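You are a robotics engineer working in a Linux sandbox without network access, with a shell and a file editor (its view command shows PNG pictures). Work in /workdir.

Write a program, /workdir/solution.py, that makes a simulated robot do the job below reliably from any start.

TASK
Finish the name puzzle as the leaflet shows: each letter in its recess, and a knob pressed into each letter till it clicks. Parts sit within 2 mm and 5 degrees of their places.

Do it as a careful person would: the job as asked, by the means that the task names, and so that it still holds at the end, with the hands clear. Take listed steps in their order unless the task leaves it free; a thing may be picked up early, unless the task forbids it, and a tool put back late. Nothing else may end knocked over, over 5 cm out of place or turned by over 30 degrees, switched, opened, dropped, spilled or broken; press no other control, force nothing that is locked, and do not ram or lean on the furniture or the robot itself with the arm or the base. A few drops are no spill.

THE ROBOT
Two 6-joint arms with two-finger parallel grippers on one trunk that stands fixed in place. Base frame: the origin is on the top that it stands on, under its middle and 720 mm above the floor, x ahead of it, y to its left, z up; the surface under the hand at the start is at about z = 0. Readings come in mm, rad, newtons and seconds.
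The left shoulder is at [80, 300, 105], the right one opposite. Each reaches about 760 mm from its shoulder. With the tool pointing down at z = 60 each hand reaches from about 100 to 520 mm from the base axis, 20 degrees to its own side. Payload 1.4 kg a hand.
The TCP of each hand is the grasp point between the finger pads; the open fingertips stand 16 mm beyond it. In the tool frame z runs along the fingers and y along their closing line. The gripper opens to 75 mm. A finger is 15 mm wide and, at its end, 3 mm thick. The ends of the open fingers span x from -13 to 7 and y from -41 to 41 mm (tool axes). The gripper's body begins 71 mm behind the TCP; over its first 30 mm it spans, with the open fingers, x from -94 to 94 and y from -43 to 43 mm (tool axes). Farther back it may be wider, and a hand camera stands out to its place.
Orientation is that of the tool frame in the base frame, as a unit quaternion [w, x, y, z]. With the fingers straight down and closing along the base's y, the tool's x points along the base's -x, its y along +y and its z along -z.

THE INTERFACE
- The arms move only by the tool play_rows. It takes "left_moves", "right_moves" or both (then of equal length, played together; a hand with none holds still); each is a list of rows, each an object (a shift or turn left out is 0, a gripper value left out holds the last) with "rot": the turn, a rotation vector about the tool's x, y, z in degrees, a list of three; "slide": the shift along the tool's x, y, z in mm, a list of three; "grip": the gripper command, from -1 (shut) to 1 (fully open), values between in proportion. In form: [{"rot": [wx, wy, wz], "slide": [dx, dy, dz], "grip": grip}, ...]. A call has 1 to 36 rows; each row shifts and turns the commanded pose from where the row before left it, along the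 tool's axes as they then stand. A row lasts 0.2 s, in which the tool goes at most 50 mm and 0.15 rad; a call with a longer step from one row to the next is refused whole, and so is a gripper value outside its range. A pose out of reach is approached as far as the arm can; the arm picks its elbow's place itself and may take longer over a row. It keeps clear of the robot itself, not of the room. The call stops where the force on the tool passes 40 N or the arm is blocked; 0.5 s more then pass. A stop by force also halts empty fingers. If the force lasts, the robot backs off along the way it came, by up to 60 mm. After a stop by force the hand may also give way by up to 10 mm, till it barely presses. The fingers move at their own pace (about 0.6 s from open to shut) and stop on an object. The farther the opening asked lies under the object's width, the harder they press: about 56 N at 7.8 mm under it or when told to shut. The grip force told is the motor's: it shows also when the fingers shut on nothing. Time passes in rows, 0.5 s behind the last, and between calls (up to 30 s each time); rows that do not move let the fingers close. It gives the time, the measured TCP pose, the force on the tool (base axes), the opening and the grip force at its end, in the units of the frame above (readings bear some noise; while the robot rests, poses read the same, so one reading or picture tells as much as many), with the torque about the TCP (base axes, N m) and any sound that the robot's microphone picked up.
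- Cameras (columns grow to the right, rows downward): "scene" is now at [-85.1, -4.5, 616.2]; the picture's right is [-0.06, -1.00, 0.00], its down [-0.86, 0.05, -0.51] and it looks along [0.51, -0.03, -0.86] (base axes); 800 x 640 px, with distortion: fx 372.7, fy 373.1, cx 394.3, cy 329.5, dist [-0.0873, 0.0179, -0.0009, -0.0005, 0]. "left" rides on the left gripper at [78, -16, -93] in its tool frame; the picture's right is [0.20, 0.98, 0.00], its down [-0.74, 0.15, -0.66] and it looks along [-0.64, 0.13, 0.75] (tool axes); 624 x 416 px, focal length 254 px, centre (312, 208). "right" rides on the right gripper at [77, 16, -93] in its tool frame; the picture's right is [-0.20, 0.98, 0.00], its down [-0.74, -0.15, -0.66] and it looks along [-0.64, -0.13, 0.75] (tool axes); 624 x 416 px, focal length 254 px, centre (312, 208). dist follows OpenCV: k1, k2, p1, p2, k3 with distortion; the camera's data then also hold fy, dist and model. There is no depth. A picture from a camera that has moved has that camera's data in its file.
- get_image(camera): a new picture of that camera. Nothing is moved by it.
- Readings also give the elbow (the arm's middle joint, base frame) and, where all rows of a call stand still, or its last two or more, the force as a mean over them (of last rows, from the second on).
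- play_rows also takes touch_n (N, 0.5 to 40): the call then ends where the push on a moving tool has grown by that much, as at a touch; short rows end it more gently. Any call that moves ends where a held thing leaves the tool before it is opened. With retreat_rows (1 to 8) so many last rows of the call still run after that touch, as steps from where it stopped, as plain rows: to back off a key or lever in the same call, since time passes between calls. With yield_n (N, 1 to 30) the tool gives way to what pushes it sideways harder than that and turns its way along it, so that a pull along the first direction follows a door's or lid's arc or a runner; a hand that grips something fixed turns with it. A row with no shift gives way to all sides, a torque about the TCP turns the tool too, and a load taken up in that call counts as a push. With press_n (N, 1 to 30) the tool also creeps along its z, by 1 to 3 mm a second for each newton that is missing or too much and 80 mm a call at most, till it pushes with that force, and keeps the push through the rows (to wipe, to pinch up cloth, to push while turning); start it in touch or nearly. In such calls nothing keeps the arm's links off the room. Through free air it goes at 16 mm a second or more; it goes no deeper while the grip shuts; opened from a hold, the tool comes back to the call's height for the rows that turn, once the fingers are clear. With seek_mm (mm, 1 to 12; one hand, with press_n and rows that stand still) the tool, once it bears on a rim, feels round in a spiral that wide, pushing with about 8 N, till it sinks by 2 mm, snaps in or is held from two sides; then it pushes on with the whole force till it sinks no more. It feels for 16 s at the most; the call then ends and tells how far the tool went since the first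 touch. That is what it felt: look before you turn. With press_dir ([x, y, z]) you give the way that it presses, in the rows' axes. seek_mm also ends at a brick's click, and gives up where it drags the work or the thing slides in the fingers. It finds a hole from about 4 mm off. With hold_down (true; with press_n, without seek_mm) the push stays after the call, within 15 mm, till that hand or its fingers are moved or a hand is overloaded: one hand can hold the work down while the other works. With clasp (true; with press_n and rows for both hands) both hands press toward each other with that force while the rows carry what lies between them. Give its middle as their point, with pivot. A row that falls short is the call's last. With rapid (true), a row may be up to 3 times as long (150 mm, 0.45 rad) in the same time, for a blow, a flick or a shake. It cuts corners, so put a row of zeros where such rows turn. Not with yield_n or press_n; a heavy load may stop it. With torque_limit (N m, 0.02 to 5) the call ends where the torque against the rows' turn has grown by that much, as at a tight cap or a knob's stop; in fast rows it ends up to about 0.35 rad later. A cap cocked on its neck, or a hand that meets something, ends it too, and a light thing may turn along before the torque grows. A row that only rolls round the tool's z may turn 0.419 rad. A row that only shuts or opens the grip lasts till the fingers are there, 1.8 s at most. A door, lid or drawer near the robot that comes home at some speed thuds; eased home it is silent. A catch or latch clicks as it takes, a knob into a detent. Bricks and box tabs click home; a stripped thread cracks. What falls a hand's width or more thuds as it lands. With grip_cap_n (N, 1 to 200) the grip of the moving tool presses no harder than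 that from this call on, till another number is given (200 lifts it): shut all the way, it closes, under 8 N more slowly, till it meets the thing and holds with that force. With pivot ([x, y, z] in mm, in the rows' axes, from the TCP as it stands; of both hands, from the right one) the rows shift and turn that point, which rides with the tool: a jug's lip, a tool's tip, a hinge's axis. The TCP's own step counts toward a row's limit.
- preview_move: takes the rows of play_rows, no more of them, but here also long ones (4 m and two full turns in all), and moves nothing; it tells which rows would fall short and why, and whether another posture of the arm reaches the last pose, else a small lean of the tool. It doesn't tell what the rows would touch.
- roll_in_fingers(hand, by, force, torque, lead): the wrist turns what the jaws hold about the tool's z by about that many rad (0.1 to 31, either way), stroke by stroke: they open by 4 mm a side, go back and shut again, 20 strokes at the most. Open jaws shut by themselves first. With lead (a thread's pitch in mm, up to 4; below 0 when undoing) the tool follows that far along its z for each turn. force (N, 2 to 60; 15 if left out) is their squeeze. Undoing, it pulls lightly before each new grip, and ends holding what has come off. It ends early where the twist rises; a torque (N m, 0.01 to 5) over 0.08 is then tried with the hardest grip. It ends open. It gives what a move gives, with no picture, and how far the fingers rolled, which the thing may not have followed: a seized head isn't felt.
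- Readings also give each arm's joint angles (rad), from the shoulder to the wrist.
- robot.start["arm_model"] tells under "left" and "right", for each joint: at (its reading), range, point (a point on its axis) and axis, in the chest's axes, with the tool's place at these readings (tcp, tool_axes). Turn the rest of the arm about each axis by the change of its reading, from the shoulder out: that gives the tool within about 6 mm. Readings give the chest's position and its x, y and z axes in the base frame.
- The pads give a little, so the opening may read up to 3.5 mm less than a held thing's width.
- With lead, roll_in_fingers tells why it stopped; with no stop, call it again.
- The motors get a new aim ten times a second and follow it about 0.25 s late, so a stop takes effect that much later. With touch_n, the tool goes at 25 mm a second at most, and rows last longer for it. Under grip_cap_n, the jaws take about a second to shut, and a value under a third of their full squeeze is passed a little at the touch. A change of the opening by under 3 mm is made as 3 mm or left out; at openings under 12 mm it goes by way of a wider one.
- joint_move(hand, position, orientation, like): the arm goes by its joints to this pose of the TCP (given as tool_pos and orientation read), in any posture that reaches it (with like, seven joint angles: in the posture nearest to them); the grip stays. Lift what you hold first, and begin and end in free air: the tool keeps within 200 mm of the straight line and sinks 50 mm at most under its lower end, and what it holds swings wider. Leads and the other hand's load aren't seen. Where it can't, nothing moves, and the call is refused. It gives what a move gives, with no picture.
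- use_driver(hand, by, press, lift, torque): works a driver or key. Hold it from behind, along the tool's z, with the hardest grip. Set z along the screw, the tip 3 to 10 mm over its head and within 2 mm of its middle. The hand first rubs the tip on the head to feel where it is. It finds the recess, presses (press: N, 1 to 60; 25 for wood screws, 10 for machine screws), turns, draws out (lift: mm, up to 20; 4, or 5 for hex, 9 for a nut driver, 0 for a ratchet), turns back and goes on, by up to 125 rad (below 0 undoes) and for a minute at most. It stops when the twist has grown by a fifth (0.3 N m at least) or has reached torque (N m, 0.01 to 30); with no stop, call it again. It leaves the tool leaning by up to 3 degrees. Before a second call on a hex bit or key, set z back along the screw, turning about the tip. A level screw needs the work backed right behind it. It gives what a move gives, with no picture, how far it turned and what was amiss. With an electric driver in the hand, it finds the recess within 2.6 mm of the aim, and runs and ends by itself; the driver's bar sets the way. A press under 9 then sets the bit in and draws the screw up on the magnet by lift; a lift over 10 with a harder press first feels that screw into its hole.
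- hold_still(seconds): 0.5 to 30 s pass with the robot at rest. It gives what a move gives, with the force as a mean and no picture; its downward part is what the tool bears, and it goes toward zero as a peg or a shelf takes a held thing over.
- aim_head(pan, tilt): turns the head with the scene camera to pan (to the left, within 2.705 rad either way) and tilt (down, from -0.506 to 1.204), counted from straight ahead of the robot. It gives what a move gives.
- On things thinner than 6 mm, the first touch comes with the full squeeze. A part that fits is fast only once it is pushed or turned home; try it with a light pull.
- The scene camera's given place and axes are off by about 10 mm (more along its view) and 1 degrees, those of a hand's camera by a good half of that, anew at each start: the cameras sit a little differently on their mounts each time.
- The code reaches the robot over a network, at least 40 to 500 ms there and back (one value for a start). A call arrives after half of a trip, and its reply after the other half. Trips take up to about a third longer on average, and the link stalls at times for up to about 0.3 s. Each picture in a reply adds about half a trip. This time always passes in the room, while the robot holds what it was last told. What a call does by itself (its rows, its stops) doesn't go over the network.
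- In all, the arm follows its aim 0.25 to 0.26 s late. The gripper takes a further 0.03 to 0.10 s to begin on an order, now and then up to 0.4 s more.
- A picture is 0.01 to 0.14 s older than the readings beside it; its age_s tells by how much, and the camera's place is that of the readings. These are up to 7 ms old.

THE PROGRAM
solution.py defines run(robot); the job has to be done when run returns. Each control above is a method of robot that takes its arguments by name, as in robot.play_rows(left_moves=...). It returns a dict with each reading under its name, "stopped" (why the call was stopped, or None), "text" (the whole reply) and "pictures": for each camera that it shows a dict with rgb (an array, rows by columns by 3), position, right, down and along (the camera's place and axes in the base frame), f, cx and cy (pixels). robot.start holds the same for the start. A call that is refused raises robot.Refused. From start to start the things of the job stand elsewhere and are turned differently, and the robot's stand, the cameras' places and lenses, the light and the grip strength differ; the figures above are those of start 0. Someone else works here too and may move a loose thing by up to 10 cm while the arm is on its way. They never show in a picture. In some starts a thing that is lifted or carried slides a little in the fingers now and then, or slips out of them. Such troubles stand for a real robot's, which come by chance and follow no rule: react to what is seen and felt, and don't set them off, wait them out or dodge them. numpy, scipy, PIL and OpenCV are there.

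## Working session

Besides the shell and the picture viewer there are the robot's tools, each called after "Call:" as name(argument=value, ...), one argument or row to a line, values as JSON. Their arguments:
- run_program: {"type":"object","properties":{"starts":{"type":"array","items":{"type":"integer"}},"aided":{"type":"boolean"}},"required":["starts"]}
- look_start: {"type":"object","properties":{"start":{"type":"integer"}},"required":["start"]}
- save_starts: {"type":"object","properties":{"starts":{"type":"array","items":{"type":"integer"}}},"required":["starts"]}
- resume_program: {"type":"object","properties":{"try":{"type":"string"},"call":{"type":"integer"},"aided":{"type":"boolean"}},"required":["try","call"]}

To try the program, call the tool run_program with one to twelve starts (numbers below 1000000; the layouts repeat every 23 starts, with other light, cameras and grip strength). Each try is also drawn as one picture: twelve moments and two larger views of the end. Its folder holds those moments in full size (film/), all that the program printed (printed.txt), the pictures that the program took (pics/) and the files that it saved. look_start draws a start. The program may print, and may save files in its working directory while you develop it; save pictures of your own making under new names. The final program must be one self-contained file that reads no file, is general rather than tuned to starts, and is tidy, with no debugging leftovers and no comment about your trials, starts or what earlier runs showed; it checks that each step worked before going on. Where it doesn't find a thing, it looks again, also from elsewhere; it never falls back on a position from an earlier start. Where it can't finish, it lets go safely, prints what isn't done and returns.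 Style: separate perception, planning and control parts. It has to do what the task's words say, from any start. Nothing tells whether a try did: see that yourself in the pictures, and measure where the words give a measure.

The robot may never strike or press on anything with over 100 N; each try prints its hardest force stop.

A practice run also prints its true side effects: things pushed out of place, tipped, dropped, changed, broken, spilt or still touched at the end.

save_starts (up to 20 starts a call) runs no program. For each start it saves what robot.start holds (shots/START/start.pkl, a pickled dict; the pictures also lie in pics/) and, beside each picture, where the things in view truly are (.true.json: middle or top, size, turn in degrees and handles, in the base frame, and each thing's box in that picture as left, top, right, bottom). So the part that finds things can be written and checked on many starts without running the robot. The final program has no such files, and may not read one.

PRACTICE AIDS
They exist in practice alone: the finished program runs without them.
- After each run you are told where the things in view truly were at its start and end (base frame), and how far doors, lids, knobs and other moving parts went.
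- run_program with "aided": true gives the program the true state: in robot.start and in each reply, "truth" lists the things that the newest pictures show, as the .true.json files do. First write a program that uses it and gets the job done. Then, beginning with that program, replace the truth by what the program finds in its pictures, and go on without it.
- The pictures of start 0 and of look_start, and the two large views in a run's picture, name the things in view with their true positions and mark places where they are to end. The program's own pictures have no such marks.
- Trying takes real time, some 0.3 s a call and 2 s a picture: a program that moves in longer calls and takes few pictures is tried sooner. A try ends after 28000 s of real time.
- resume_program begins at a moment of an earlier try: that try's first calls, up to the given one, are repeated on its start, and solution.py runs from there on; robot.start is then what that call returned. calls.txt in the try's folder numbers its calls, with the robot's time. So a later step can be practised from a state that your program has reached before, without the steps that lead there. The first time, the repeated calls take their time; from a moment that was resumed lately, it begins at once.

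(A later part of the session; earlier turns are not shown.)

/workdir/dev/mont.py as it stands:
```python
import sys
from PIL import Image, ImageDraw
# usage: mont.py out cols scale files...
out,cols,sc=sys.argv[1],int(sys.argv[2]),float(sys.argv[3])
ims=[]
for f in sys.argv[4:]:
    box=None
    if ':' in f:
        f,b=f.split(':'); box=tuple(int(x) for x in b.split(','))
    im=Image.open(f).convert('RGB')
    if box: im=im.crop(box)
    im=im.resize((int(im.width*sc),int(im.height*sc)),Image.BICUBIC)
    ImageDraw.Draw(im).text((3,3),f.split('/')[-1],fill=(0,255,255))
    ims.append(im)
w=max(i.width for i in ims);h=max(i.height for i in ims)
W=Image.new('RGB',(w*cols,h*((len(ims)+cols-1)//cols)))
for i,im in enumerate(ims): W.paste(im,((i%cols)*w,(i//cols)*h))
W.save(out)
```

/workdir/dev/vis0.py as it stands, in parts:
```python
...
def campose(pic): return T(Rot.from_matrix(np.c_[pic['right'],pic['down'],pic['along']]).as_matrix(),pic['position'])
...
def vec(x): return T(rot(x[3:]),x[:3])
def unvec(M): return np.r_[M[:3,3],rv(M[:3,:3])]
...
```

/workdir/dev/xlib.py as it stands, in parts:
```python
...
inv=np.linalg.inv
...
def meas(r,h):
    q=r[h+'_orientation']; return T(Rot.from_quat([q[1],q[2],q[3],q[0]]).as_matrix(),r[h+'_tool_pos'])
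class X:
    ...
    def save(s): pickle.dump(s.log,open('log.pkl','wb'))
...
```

View /workdir/start0/pics/000_scene.png

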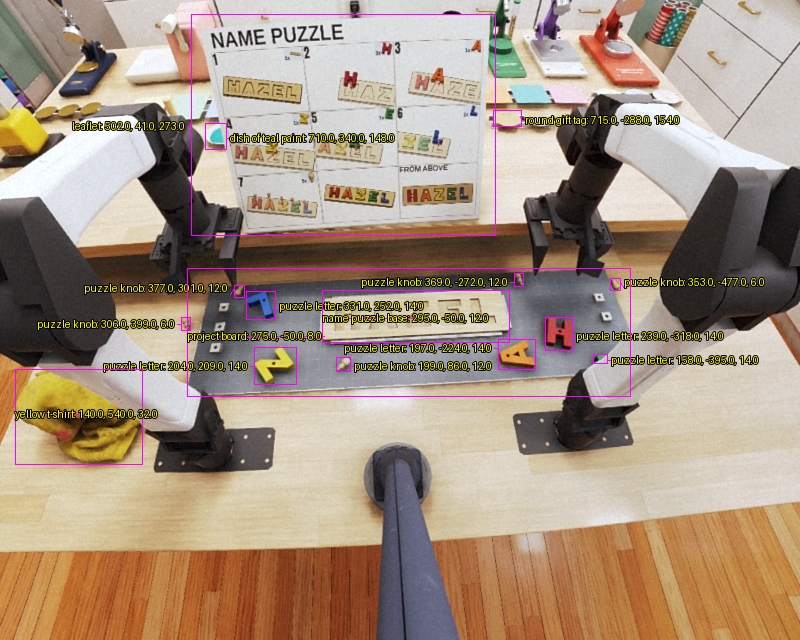

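```bash
cd /workdir; cat dev/lst.py; python dev/lst.py; ls runs/006_start11/v runs/007_start24/v; cat shots/0/pics/*scene.true.json | head -60
```

```text
import json,sys
for s in range(25):
    T={}
    for c in ['scene','left','right']:
        d=json.load(open(f'shots/{s}/pics/000_{c}.true.json'))
        for t in d['things']: T[(t['name'],tuple(t['centre']))]=t
    T=list(T.values())
    b=[t for t in T if 'base' in t['name']]
    o=f'{s}: base {[ (t["centre"][:2],t["yaw"]) for t in b]} '
    nm={46:'H',52:'A',44:'Z',42:'E',40:'L'}
    for t in T:
        if 'letter' in t['name']: o+=f' {nm.get(int(t["size"][0]),t["size"])}({t["centre"][0]:.0f},{t["centre"][1]:.0f},y{t["yaw"]:.0f}{",T%d"%t["tilt"] if t["tilt"] else ""})'
    o+='\n      '
    for t in T:
        if 'knob' in t['name']: o+=f' k({t["centre"][0]:.0f},{t["centre"][1]:.0f},{t["centre"][2]:.0f},y{t["yaw"]:.0f},T{t["tilt"]})'
    print(o)
0: base [([295.0, -50.0], -90.0)]  H(239,-318,y-107) A(197,-224,y6) Z(204,209,y36) E(158,-395,y92) L(331,252,y111)
       k(377,301,12,y41,T83) k(199,86,12,y-168,T83) k(306,399,6,y-95,T83) k(353,-477,6,y-57,T83) k(369,-272,12,y-109,T83)
1: base [([295.0, -50.0], -90.0)]  H(335,-305,y-12) A(289,-478,y-33,T8) Z(177,257,y-145) E(198,-395,y47) L(376,191,y-93)
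       k(391,340,12,y-44,T83) k(239,159,12,y124,T83) k(303,264,12,y87,T83) k(371,-122,12,y-63,T83) k(188,-280,12,y170,T83)
2: base []  H(250,-91,y-73) A(185,-228,y21) Z(226,566,y147) E(352,-278,y172,T9) L(368,394,y-44)
       k(384,564,12,y119,T83) k(172,537,12,y-30,T83) k(296,611,6,y109,T83) k(381,-120,12,y11,T83) k(343,-114,12,y-17,T83)
3: base [([295.0, 150.0], -90.0)]  H(338,-138,y-54) A(191,-267,y130) Z(160,567,y77) E(186,-169,y-52) L(344,467,y-7)
       k(353,346,12,y-159,T83) k(209,412,12,y58,T83) k(337,-281,6,y-82,T83) k(389,-247,12,y2,T83)
4: base [([295.0, -50.0], -90.0)]  H(227,-416,y-74) A(161,-189,y23) Z(306,381,y-8,T9) E(354,-482,y-137,T8) L(354,193,y-154)
       k(390,296,12,y13,T83) k(161,241,12,y50,T83) k(118,179,6,y-24,T83) k(204,-328,12,y-127,T83)
5: base [([295.0, 50.0], -90.0)]  H(370,-227,y10) A(202,-332,y49) Z(295,289,y-26) E(290,-183,y-112) L(344,380,y88)
       k(358,322,12,y27,T83) k(192,439,12,y-59,T83) k(201,237,12,y-159,T83) k(212,-178,12,y145,T83) k(340,-356,12,y14,T83)
6: base []  H(164,-117,y-128) A(176,-245,y103) Z(149,590,y179,T7) E(372,-219,y31) L(347,467,y18)
       k(335,525,22,y-90,T0) k(255,616,6,y90,T83) k(295,-167,12,y-77,T83) k(241,-103,12,y-4,T83)
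7: base [([295.0, -50.0], -90.0)]  H(369,-349,y-92) Z(179,221,y131) E(290,-282,y145) L(365,370,y90)
       k(359,296,12,y29,T83) k(222,111,12,y-55,T83) k(213,421,6,y163,T83) k(374,-169,12,y81,T83) k(223,-400,12,y-33,T83)
8: base [([295.0, 50.0], -90.0)]  H(185,-208,y176) A(195,-100,y-114) Z(194,356,y-129) E(188,-378,y140,T8) L(361,364,y72)
       k(388,469,12,y117,T83) k(272,506,6,y-86,T83) k(299,-292,12,y-90,T83) k(216,-267,12,y-75,T83)
9: base []  H(271,-79,y149) A(145,-1,y-23,T8) Z(197,443,y51) E(371,-230,y142) L(335,400,y170)
       k(384,335,12,y4,T83) k(206,356,12,y159,T83) k(155,358,11,y178,T113) k(305,-287,6,y-66,T83) k(215,-84,12,y99,T83)
10: base [([295.0, 50.0], -90.0)]  H(302,-254,y-88) A(157,-130,y-9) Z(198,499,y-24,T6) E(189,-269,y30) L(329,270,y-175)
       k(368,394,12,y80,T83) k(196,356,12,y53,T83) k(225,-108,12,y-135,T83) k(188,-196,12,y-151,T83)
11: base [([295.0, -50.0], -90.0)]  H(329,-357,y-120) A(190,-249,y74) Z(211,195,y-35) E(151,-333,y2,T15) L(366,216,y127)
       k(340,275,12,y72,T83) k(245,290,12,y-65,T83) k(142,189,8,y152,T67) k(187,-397,12,y-117,T83) k(178,-465,12,y-95,T82)
12: base [([295.0, 250.0], -90.0)]  H(154,88,y63,T10) A(172,-123,y73) Z(196,437,y129) E(145,-4,y-117,T8) L(336,525,y174)
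       k(355,617,12,y-66,T83) k(260,636,12,y9,T83) k(256,532,12,y-113,T83) k(375,-79,12,y69,T83) k(297,-191,6,y-32,T83)
13: base [([295.0, 50.0], -90.0)]  H(347,-171,y-14) A(186,-355,y147) Z(184,196,y-28) E(155,-172,y127) L(335,300,y170)
       k(388,319,12,y25,T83) k(183,360,12,y157,T83) k(214,-174,12,y-119,T83) k(372,-72,12,y-41,T83)
14: base [([295.0, 50.0], -90.0)]  H(302,-183,y113) A(142,-142,y157,T13) Z(146,230,y70,T10) E(220,-263,y158) L(341,341,y-148)
       k(359,398,12,y-76,T83) k(201,449,12,y130,T83) k(225,315,12,y101,T83) k(195,-350,12,y-88,T83) k(148,-232,6,y-156,T83)
15: base [([295.0, -50.0], -90.0)]  H(217,-478,y-48,T8) A(180,-242,y54) Z(296,388,y177,T8) E(343,-362,y74) L(335,200,y170)
       k(337,268,12,y-86,T83) k(113,101,6,y23,T83) k(204,119,12,y151,T83) k(374,-190,12,y-77,T83)
16: base [([295.0, -50.0], -90.0)]  H(258,-375,y-15) A(155,-302,y-80,T12) Z(242,390,y-68,T7) E(197,-469,y-165) L(376,294,y19)
       k(343,151,12,y54,T83) k(182,144,12,y-85,T83) k(277,269,12,y-117,T83) k(373,-393,12,y98,T83) k(298,-463,12,y-5,T83)
17: base [([295.0, -50.0], -90.0)]  H(370,-281,y-36) A(332,-474,y139,T12) Z(261,212,y-61) E(217,-421,y-71) L(362,354,y152)
       k(382,291,12,y19,T83) k(187,223,12,y84,T83) k(170,151,12,y137,T83) k(258,-353,12,y-24,T83) k(301,-291,12,y82,T83)
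18: base [([295.0, 50.0], -90.0)]  H(191,-148,y11) A(175,-337,y-25) E(318,-225,y-27) L(342,335,y85)
       k(382,242,12,y-11,T83) k(242,290,12,y34,T83) k(353,-337,12,y43,T83) k(371,-279,12,y-141,T83)
19: base [([295.0, -50.0], -90.0)]  H(255,-477,y15,T9) A(173,-281,y-166) Z(133,117,y-102,T7) L(364,256,y176)
       k(371,16,12,y-51,T83) k(173,243,12,y-176,T83) k(224,413,6,y79,T83) k(307,-378,12,y138,T83) k(379,-106,12,y-30,T83)
20: base [([295.0, 150.0], -90.0)]  H(357,-129,y73) A(148,-109,y-167,T10) Z(195,584,y-27,T8) E(239,-122,y166) L(335,400,y170)
       k(387,322,12,y49,T83) k(256,612,6,y139,T83) k(261,454,12,y-100,T83) k(186,-198,12,y171,T83) k(335,-234,12,y-15,T83)
21: base []  H(341,-73,y-144) A(150,12,y-55,T8) Z(146,480,y136,T8) E(325,-156,y6) L(367,391,y45)
       k(370,515,12,y19,T83) k(177,601,6,y-91,T83) k(259,599,6,y-104,T83) k(157,-140,11,y166,T79) k(199,-193,12,y144,T83)
22: base [([295.0, -50.0], -90.0)]  H(195,-447,y-89) A(145,-210,y15,T14) Z(256,194,y-40) E(203,-376,y-151) L(342,194,y132)
       k(380,294,12,y130,T83) k(187,184,12,y91,T83) k(165,339,12,y175,T83) k(291,-283,12,y96,T83) k(386,-395,12,y-125,T83)
23: base [([295.0, -50.0], -90.0)]  H(239,-318,y-107) A(197,-224,y6) Z(204,209,y36) E(158,-395,y92) L(331,252,y111)
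       k(377,301,12,y41,T83) k(199,86,12,y-168,T83) k(306,399,6,y-95,T83) k(353,-477,6,y-57,T83) k(369,-272,12,y-109,T83)
24: base [([295.0, -50.0], -90.0)]  H(335,-305,y-12) A(289,-478,y-33,T8) Z(177,257,y-145) E(198,-395,y47) L(376,191,y-93)
       k(391,340,12,y-44,T83) k(239,159,12,y124,T83) k(303,264,12,y87,T83) k(371,-122,12,y-63,T83) k(188,-280,12,y170,T83)
runs/006_start11/v:
A-70.png
A0.png
A90.png
E-80.png
E0.png
E70.png
H-100.png
H0.png
H90.png
L-110.png
L0.png
L80.png
Z-110.png
Z0.png
Z60.png
base-110.png
base-180.png
base-40.png
baseL20.png
baseL90.png
baseLT.png
baseT1.png
baseT2.png
baseU.png
basefar.png
knob-100.png
knob-60.png
knob0.png
knob25.png
knob60.png
open-0.5.png
open-1.png
open0.5.png
open0.png
rest.png
show0_-1.png
show0_1.png
show2_-1.png
show2_1.png
show3_-1.png
show3_1.png

runs/007_start24/v:
open-0.5.png
open-0.65.png
open-1.png
open0.5.png
open0.png
open1.png
show0_-1.png
show0_1.png
show150_-1.png
show150_1.png
show180_-1.png
show180_1.png
show30_-1.png
show30_1.png
show90_-1.png
show90_1.png
wrist0_-30.png
wrist0_0.png
wrist0_90.png
wrist1_-30.png
wrist1_0.png
wrist1_90.png
{"time_s": 0.0, "things": [{"name": "puzzle letter", "centre": [239.0, -318.0, 14.0], "size": [46.0, 56.0, 15.0], "yaw": -107.0, "tilt": 0, "foot_top_z": [6.0, 21.0], "box": [545, 317, 572, 350]}, {"name": "puzzle letter", "centre": [197.0, -224.0, 14.0], "size": [52.0, 56.0, 15.0], "yaw": 6.0, "tilt": 0, "foot_top_z": [6.0, 21.0], "box": [498, 339, 535, 369]}, {"name": "puzzle letter", "centre": [204.0, 209.0, 14.0], "size": [44.0, 56.0, 15.0], "yaw": 36.0, "tilt": 0, "foot_top_z": [6.0, 21.0], "box": [254, 347, 296, 384]}, {"name": "puzzle letter", "centre": [158.0, -395.0, 14.0], "size": [42.0, 56.0, 15.0], "yaw": 92.0, "tilt": 0, "foot_top_z": [6.0, 21.0], "box":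 [593, 354, 607, 363]}, {"name": "puzzle letter", "centre": [331.0, 252.0, 14.0], "size": [40.0, 56.0, 15.0], "yaw": 111.0, "tilt": 0, "foot_top_z": [6.0, 21.0], "box": [246, 291, 275, 319]}, {"name": "puzzle knob", "centre": [377.0, 301.0, 12.0], "size": [13.0, 13.0, 28.0], "yaw": 41.0, "tilt": 83, "foot_top_z": [3.0, 21.0], "box": [234, 285, 244, 297]}, {"name": "puzzle knob", "centre": [199.0, 86.0, 12.0], "size": [13.0, 13.0, 28.0], "yaw": -168.0, "tilt": 83, "foot_top_z": [3.0, 21.0], "box": [336, 357, 350, 371]}, {"name": "puzzle knob", "centre": [306.0, 399.0, 6.0], "size": [13.0, 13.0, 28.0], "yaw": -95.0, "tilt": 83, "foot_top_z": [-3.0, 15.0], "box": [181, 317, 190, 330]}, {"name": "puzzle knob", "centre": [353.0, -477.0, 6.0], "size": [13.0, 13.0, 28.0], "yaw": -57.0, "tilt": 83, "foot_top_z": [-3.0, 15.0], "box": [610, 278, 620, 290]}, {"name": "puzzle knob", "centre": [369.0, -272.0, 12.0], "size": [13.0, 13.0, 28.0], "yaw": -109.0, "tilt": 83, "foot_top_z": [3.0, 21.0], "box": [514, 273, 523, 286]}, {"name": "name puzzle base", "centre": [295.0, -50.0, 12.0], "size": [350.0, 92.0, 12.0], "yaw": -90.0, "tilt": 0, "foot_top_z": [6.0, 18.0], "box": [322, 290, 509, 342]}, {"name": "project board", "centre": [275.0, -50.0, 8.0], "size": [840.0, 240.0, 16.0], "yaw": -90.0, "tilt": 0, "foot_top_z": [0.0, 16.0], "box": [187, 268, 630, 396]}, {"name": "yellow t-shirt", "centre": [140.0, 540.0, 32.0], "corners": [[45.0, 500.0, 13.0], [139.0, 434.0, 18.0], [255.0, 581.0, 11.0], [158.0, 649.0, 2.0]], "top_z": 114.0, "own_corners": [[144.0, 461.0, 1.0], [141.0, 533.0, 1.0], [244.0, 579.0, 1.0], [65.0, 479.0, 1.0]], "lies_open": 0.21, "neck": [165.0, 634.0, 2.0], "box": [15, 369, 142, 464]}, {"name": "leaflet", "centre": [502.0, 41.0, 273.0], "size": [420.0, 193.0, 265.0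], "yaw": -89.0, "tilt": 0, "foot_top_z": [140.0, 405.0], "box": [191, 14, 495, 235]}, {"name": "dish of teal paint", "centre": [710.0, 340.0, 148.0], "size": [90.0, 88.0, 15.0], "yaw": 90.0, "tilt": 0, "foot_top_z": [140.0, 155.0], "box": [205, 123, 226, 149]}, {"name": "round gift tag", "centre": [715.0, -288.0, 154.0], "size": [62.0, 62.0, 1.0], "yaw": 90.0, "tilt": 0, "foot_top_z": [154.0, 155.0], "box": [493, 110, 521, 126]}]}
```

```bash
cd /workdir; python dev/mont.py dev/m1.png 2 1.2 runs/006_start11/v/{baseT1,knob0,knob25,H0,L0,A0}.png; python dev/mont.py dev/m2.png 3 0.9 runs/007_start24/v/{show0_1,show90_1,show180_1,show30_-1,show90_-1,show150_-1}.png
```

```text
(no output)
```

View /workdir/dev/m1.png

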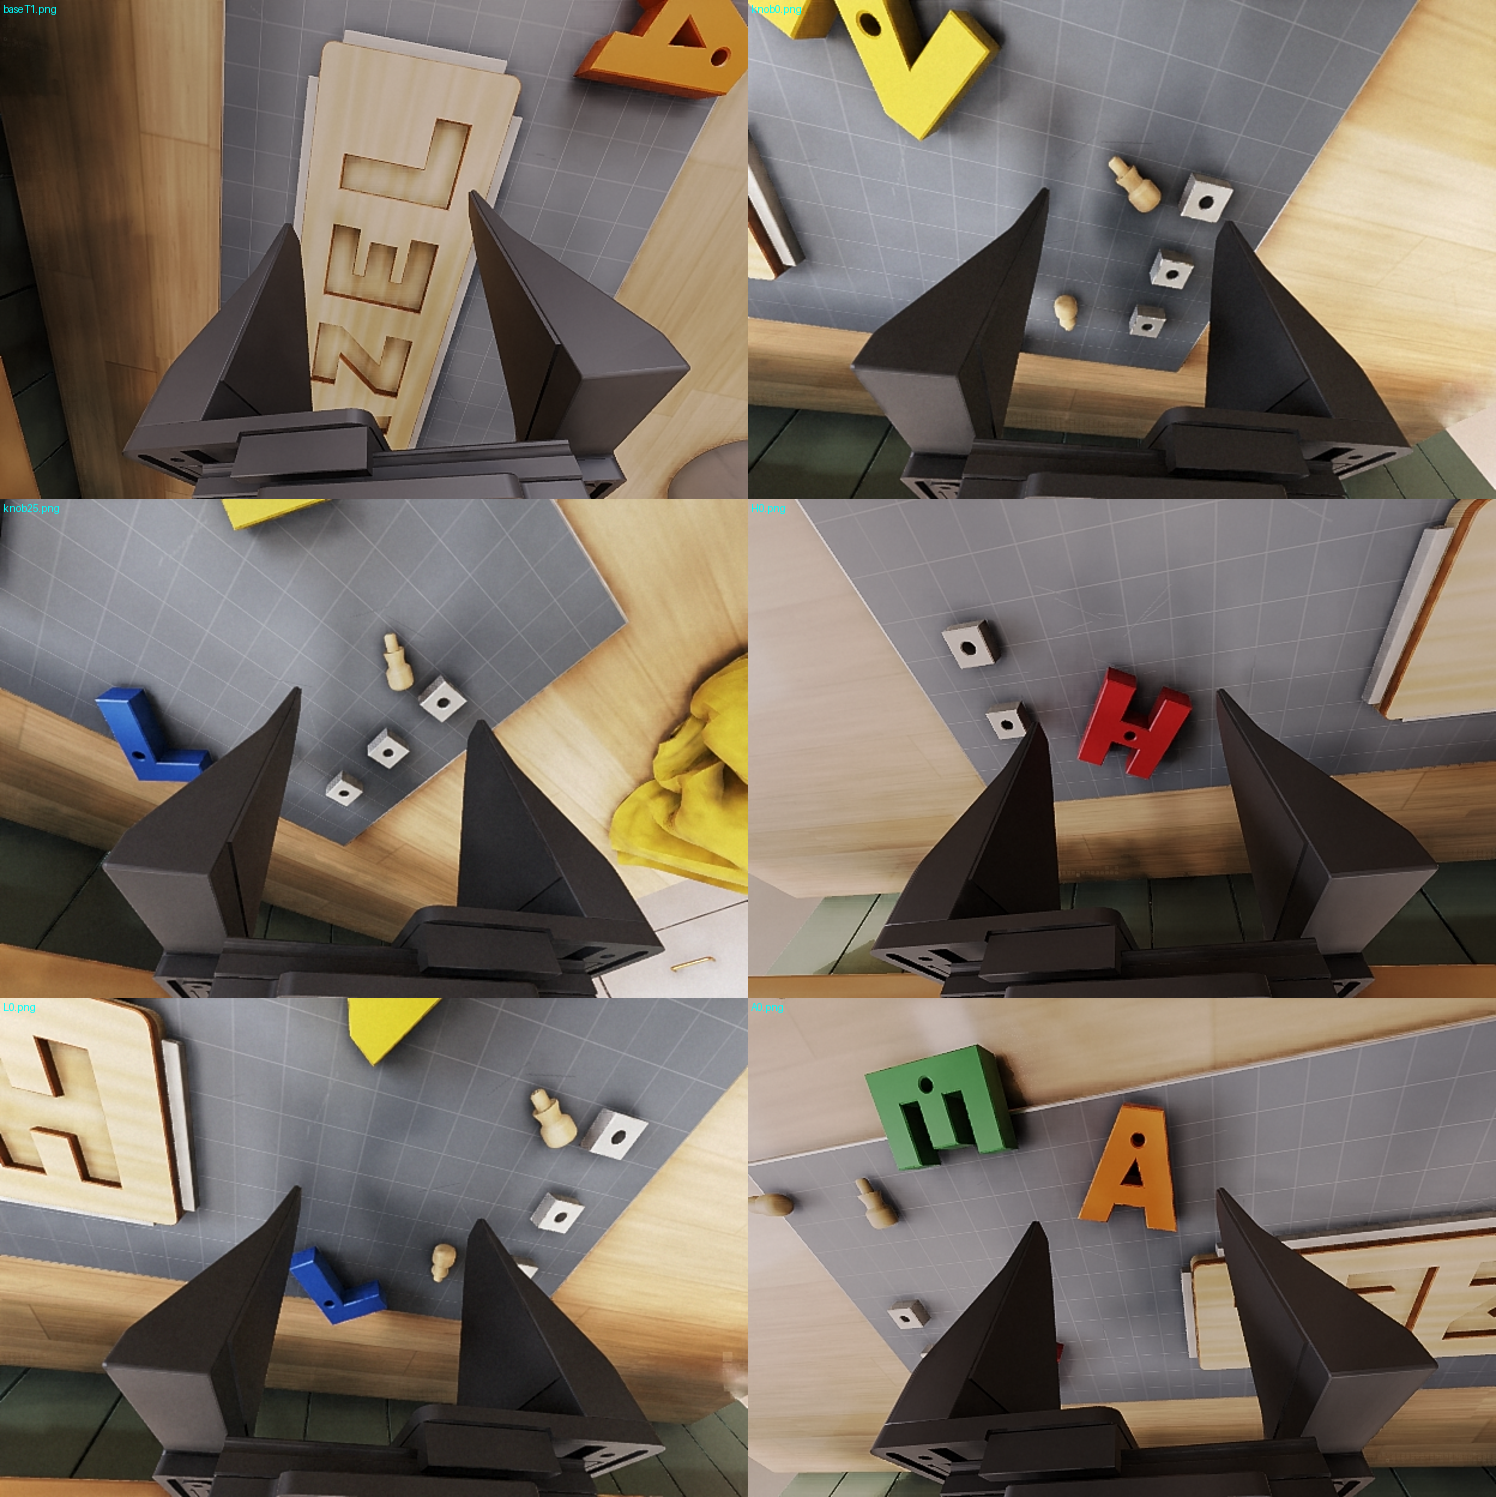

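View /workdir/dev/m2.png

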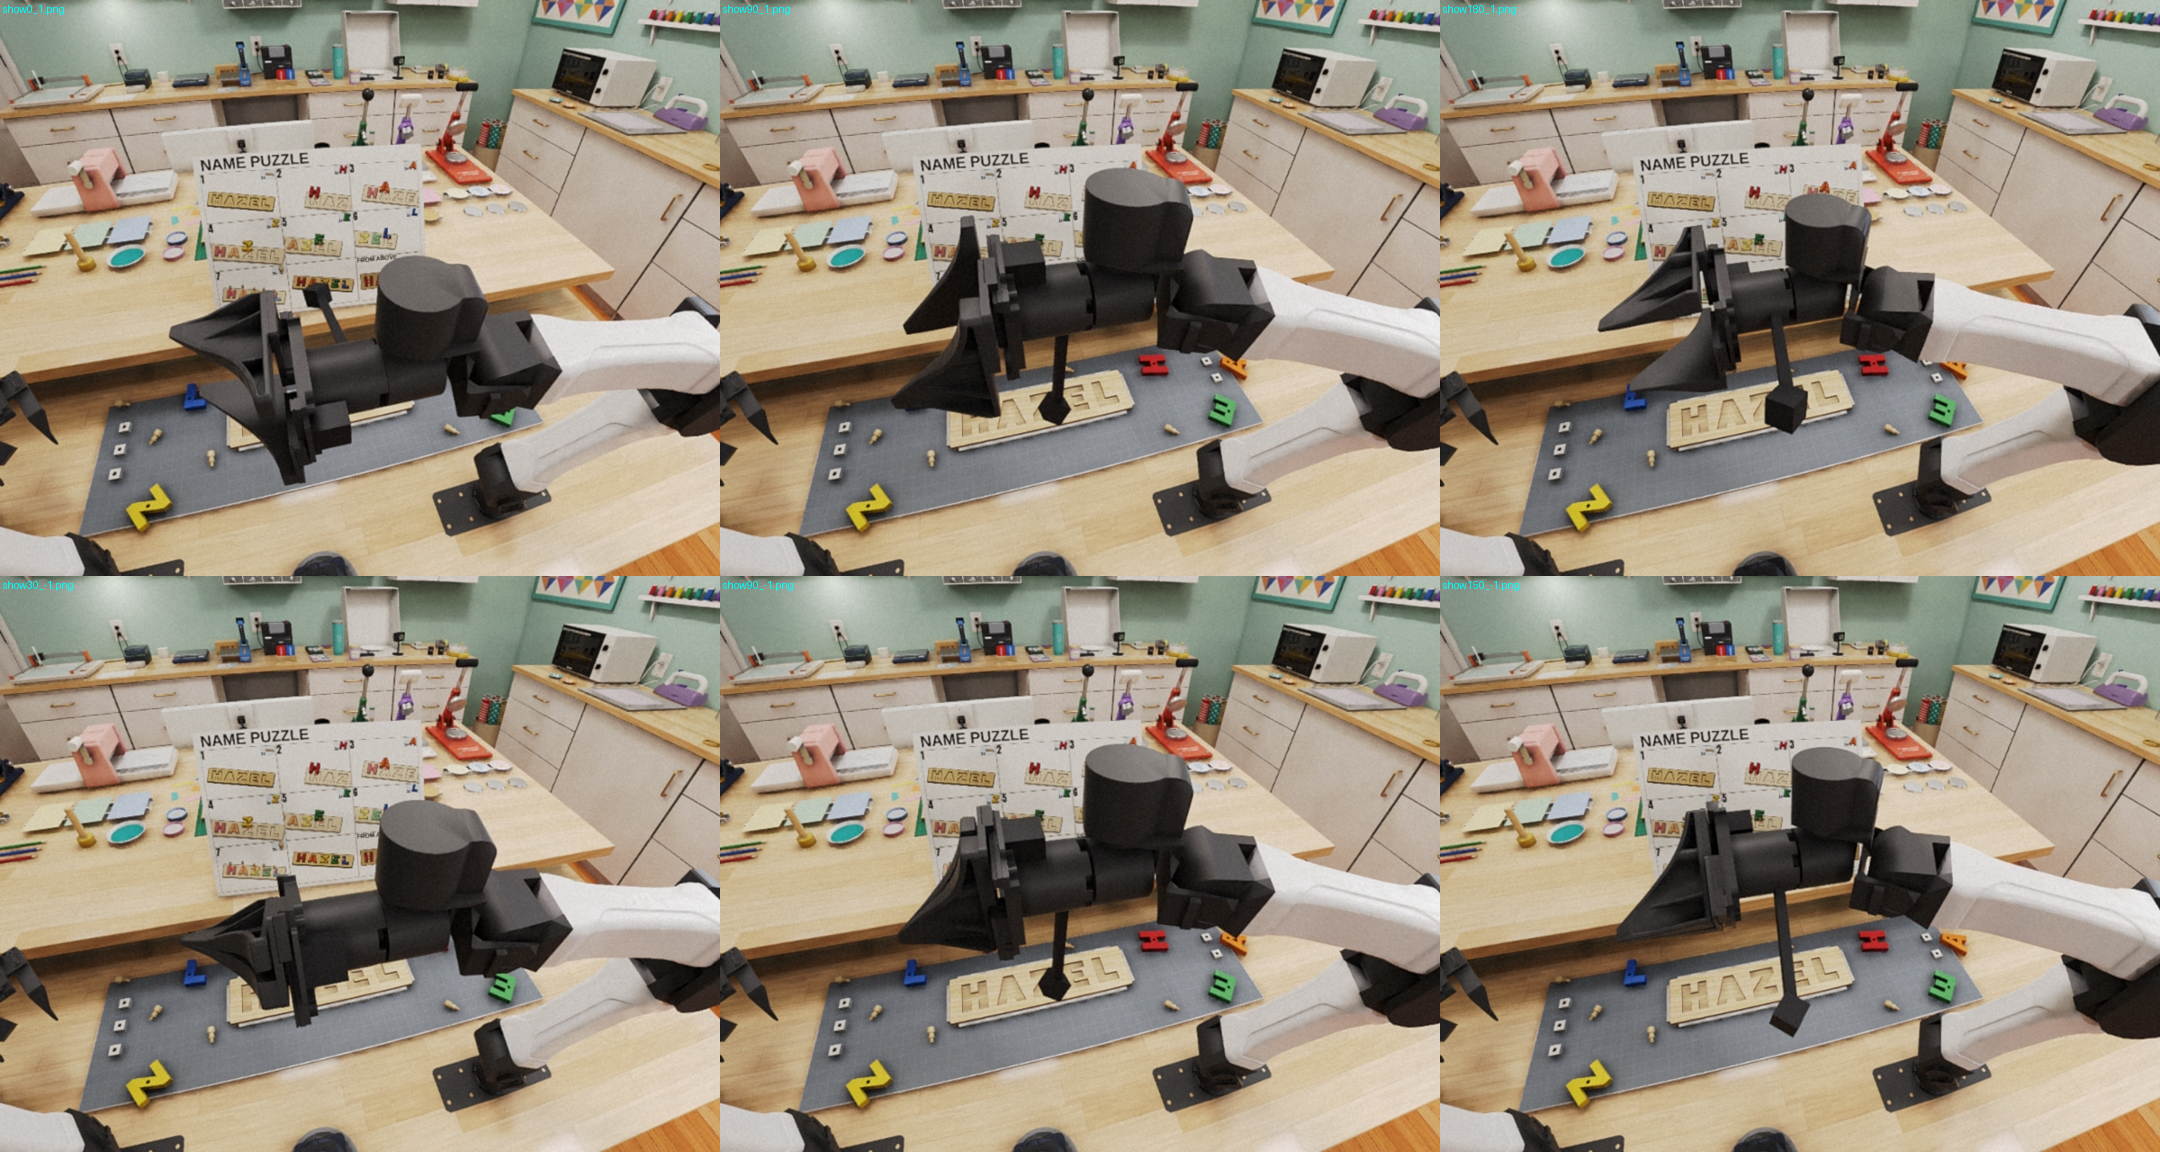

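```bash
cd /workdir; cat > dev/g1.py <<'E'
from vis0 import *
from PIL import ImageDraw
ims=[]
for t in ('open1','open-1'):
    im=Image.open(f'runs/007_start24/v/{t}.png').convert('RGB'); a=(np.array(im)/255.)**0.6*255
    im=Image.fromarray(a.astype('u1')).crop((60,130,624,416)).resize((564*3,286*3),Image.BICUBIC); d=ImageDraw.Draw(im)
    for x in range(80,624,40):
        for y in range(140,416,40):
            X,Y=(x-60+.5)*3,(y-130+.5)*3; d.line([X-3,Y,X+3,Y],fill='red'); d.line([X,Y-3,X,Y+3],fill='red')
            if y==140: d.text((X+3,Y+2),str(x),fill='red')
            if x==80: d.text((X+3,Y-12),str(y),fill='blue')
    ims.append(np.array(im))
Image.fromarray(np.vstack(ims)).save('dev/m1.png')
L=pickle.load(open('runs/007_start24/log.pkl','rb'))
for l in L:
    if l['tag'].startswith('open'): print(l['tag'],l['read']['right_gripper_width'],unvec(inv(meas(l['read'],'right'))@campose(l['pic'])))
print(L[0]['pic'].keys(), L[0]['read'].keys())
E
python dev/g1.py; python dev/c1.py | head -40
```

```text
open0.5 56.2 [ 77.8   15.54 -93.48  -0.52  -0.63   1.69]
open0 38.2 [ 77.83  15.39 -93.58  -0.52  -0.63   1.69]
open-0.5 19.1 [ 77.92  15.49 -93.33  -0.52  -0.63   1.69]
open-0.65 13.0 [ 77.92  15.49 -93.43  -0.52  -0.63   1.69]
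open-1 0.0 [ 77.82  15.49 -93.43  -0.52  -0.63   1.69]
open1 74.9 [ 77.72  15.49 -93.32  -0.52  -0.63   1.69]
dict_keys(['position', 'right', 'down', 'along', 'f', 'cx', 'cy', 'age_s', 'rgb']) dict_keys(['stopped', 'time_s', 'left_tool_pos', 'left_orientation', 'left_contact_force', 'left_mean force', 'left_wrist_torque', 'left_gripper_width', 'left_grasp_force', 'left_joint angles', 'left_elbow', 'right_tool_pos', 'right_orientation', 'right_contact_force', 'right_mean force', 'right_wrist_torque', 'right_gripper_width', 'right_grasp_force', 'right_joint angles', 'right_elbow', "right joints allow a turn about the tool's z of", 'chest position', 'chest axes', 'head pan, tilt'])
right (0, 0, 0, 0, 0) [0.92 1.44 1.17 0.21 0.3  0.17]
right (1, 0, 0, 0, 0) [0.88 1.43 0.51 0.21 0.32 0.18]
[[  4.63   6.61 -16.57  -0.27  -0.27   0.19]
 [  1.19  -1.41   2.57  -2.03  -1.4   -3.54]
 [  0.     0.13  -0.21   0.69  -0.84  -0.01]]
right (1, 1, 0, 0, 0) [0.87 1.41 0.51 0.21 0.32 0.18]
right (1, 0, 1, 0, 0) [0.78 0.8  0.48 0.25 0.3  0.26]
right (1, 0, 0, 0, 1) [0.84 1.26 0.53 0.22 0.28 0.1 ]
right (1, 1, 1, 0, 1) [0.59 0.73 0.47 0.25 0.29 0.21]
[[  4.65   4.96 -14.97  -0.22  -0.24   0.2 ]
 [  0.5   -1.06   0.44  -1.59  -1.37  -3.5 ]
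 [ -0.     0.1    0.12   1.21  -0.27  -0.  ]
 [ -0.    -0.27   0.11  -0.08  -0.    -0.04]
 [  0.73   1.27   0.93   1.04   0.25  -0.06]
 [ -0.18  -0.03  -0.05  -0.11  -0.12  -0.02]]
right (1, 1, 1, 1, 1) [0.6  0.73 0.38 0.24 0.28 0.2 ]
left (0, 0, 0, 0, 0) [1.41 0.65 1.21 0.25 0.12 0.18]
left (1, 0, 0, 0, 0) [1.33 0.68 1.08 0.19 0.13 0.18]
[[ 0.14 -2.35 -8.22 -0.22 -0.4   0.05]
 [ 1.2   0.19  0.38  1.25 -0.17 -1.  ]
 [ 0.    0.08 -0.02  1.01  0.2  -0.  ]]
left (1, 1, 0, 0, 0) [1.26 0.68 1.1  0.2  0.14 0.18]
left (1, 0, 1, 0, 0) [1.02 0.56 1.14 0.2  0.14 0.19]
left (1, 0, 0, 0, 1) [1.06 0.78 0.87 0.19 0.14 0.15]
left (1, 1, 1, 0, 1) [0.64 0.6  0.9  0.18 0.15 0.18]
[[ 0.21 -5.14 -5.83 -0.26 -0.36  0.07]
 [ 2.21 -0.04 -0.8   2.04 -0.21 -0.98]
 [-0.    0.1   0.13 -0.02 -0.03  0.  ]
 [ 0.   -0.01 -0.2   0.11 -0.04  0.05]
 [ 1.03  0.4   0.27 -0.24 -0.03 -0.03]
 [-0.25 -0.2  -0.11 -0.02 -0.1  -0.04]]
left (1, 1, 1, 1, 1) [0.6  0.57 0.84 0.18 0.16 0.17]
```

View /workdir/dev/m1.png

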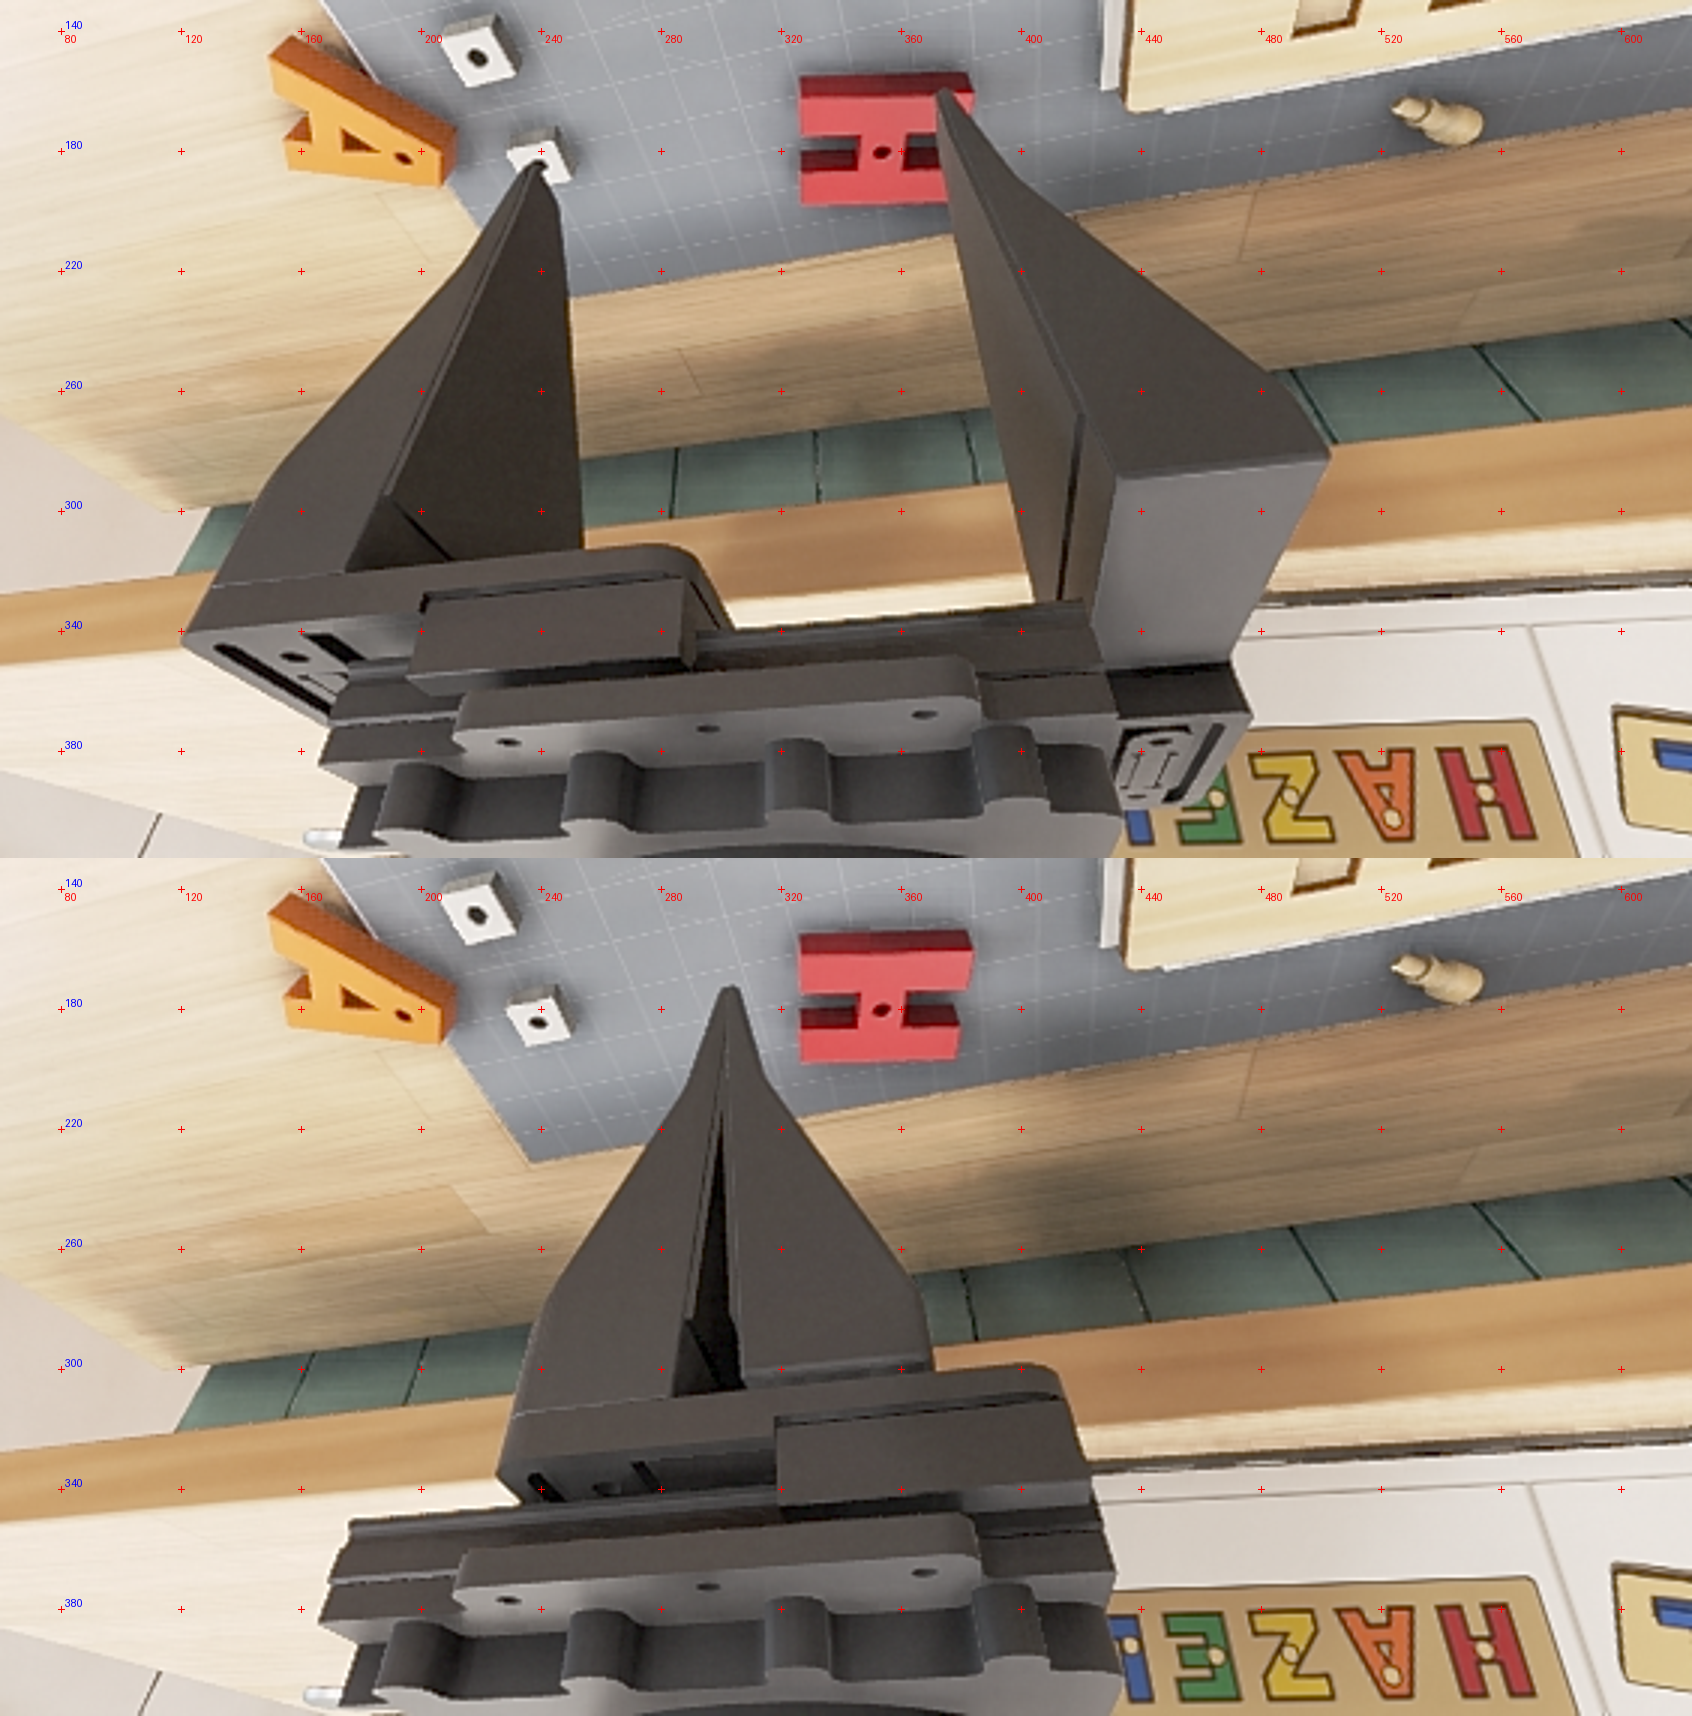

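```bash
cd /workdir; cat > dev/g2.py <<'E'
from vis0 import *
L=pickle.load(open('runs/007_start24/log.pkl','rb'))
l=[l for l in L if l['tag']=='open1'][0]
MT=inv(meas(l['read'],'right'))@campose(l['pic'])
def tri(M,obs):
    A=[];b=[]
    for (u,v),dy,s in obs:
        d=M[:3,:3]@[(u-312)/254.1,(v-208)/254.1,1]; d/=np.linalg.norm(d); o=M[:3,3]-[0,dy,0]
        d=d*[1,s,1]; o=o*[1,s,1]
        P=np.eye(3)-np.outer(d,d); A.append(P); b.append(P@o)
    x,r,_,_=np.linalg.lstsq(np.vstack(A),np.concatenate(b),rcond=None); return x,np.sqrt(r)
w=37.45
F={'tip':[((374,159),w,1),((239,184),-w,-1),((303,173),0,1)],
'padendR':[((420,268),w,1),((304,283),0,1)],'padendL':[((189,294),-w,-1),((288,283),0,-1)],
'kinkR':[((397,188),w,1),((315,203),0,1)],'kinkL':[((214,218),-w,-1),((288,205),0,-1)],
'upR':[((491,264),w,1),((364,272),0,1)],'upL':[((152,285),-w,-1),((245,271),0,-1)],
'cornerR':[((503,281),w,1),((371,297),0,1)],'inR':[((431,289),w,1),((308,303),0,1)],'cornerL':[((130,325),-w,-1),((230,316),0,-1)],'lowL':[((120,342),-w,-1),((225,335),0,-1)],
'bar':[((286,312),-w,-1),((407,298),0,-1)]}
for m in ([4.63,6.61,-16.57,-0.27,-0.27,0.19],[0]*6):
    m=np.array(m,float); m[3:]*=np.pi/180; M=MT@vec(m); print(M[:3,3])
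    for k,o in F.items(): print(k,*tri(M,o))
ims=[]
for s in range(25):
    st=pickle.load(open(f'shots/{s}/start.pkl','rb'))
    for h in ('left','right'):
        p=st['pictures'][h]; ims.append(p['rgb'][130:230,200:424])
        if s<4: print(s,h,unvec(inv(meas(st,h))@campose(p)))
Image.fromarray(np.vstack([np.hstack(ims[i:i+6]) for i in range(0,48,6)])).save('dev/m1.png')
E
python dev/g2.py
```

```text
[  82.58   21.22 -110.15]
tip [7.66 0.43 7.53] [1.1]
padendR [ 10.01   2.98 -62.89] [0.3]
padendL [  8.77   2.99 -61.46] [0.17]
kinkR [  7.71   6.54 -19.49] [0.57]
kinkL [  9.05   5.94 -20.41] [0.34]
upR [ 10.71  23.02 -63.35] [1.44]
upL [ 11.82  18.39 -57.07] [0.55]
cornerR [  8.83  23.89 -69.63] [0.4]
inR [  8.73   4.17 -69.52] [0.2]
cornerL [  8.26  22.17 -70.86] [0.29]
lowL [  8.61  22.09 -76.82] [0.56]
bar [  7.92 -34.29 -71.23] [0.33]
[ 77.72  15.49 -93.32]
tip [12.55 -3.68  9.92] [3.]
padendR [  5.36  -2.21 -45.75] [0.33]
padendL [  3.67   8.3  -44.08] [0.14]
kinkR [ 3.29  1.45 -2.37] [0.64]
kinkL [ 4.18 11.14 -2.98] [0.42]
upR [  6.27  17.79 -46.33] [1.41]
upL [  6.6  23.8 -39.6] [0.59]
cornerR [  4.39  18.65 -52.59] [0.42]
inR [  4.07  -1.03 -52.38] [0.22]
cornerL [  2.9   27.64 -53.39] [0.28]
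lowL [  3.2   27.59 -59.37] [0.56]
bar [  3.17 -29.08 -54.05] [0.34]
0 left [ 77.69 -16.13 -93.32  -0.6   -0.49   1.31]
0 right [ 77.31  16.26 -93.49  -0.51  -0.63   1.69]
1 left [ 77.81 -15.86 -93.38  -0.6   -0.49   1.3 ]
1 right [ 76.32  15.53 -91.94  -0.52  -0.63   1.69]
2 left [ 77.04 -16.52 -93.66  -0.6   -0.49   1.3 ]
2 right [ 77.67  16.24 -93.34  -0.52  -0.63   1.69]
3 left [ 77.23 -16.52 -93.45  -0.6   -0.49   1.3 ]
3 right [ 77.46  16.48 -93.65  -0.51  -0.63   1.69]
```

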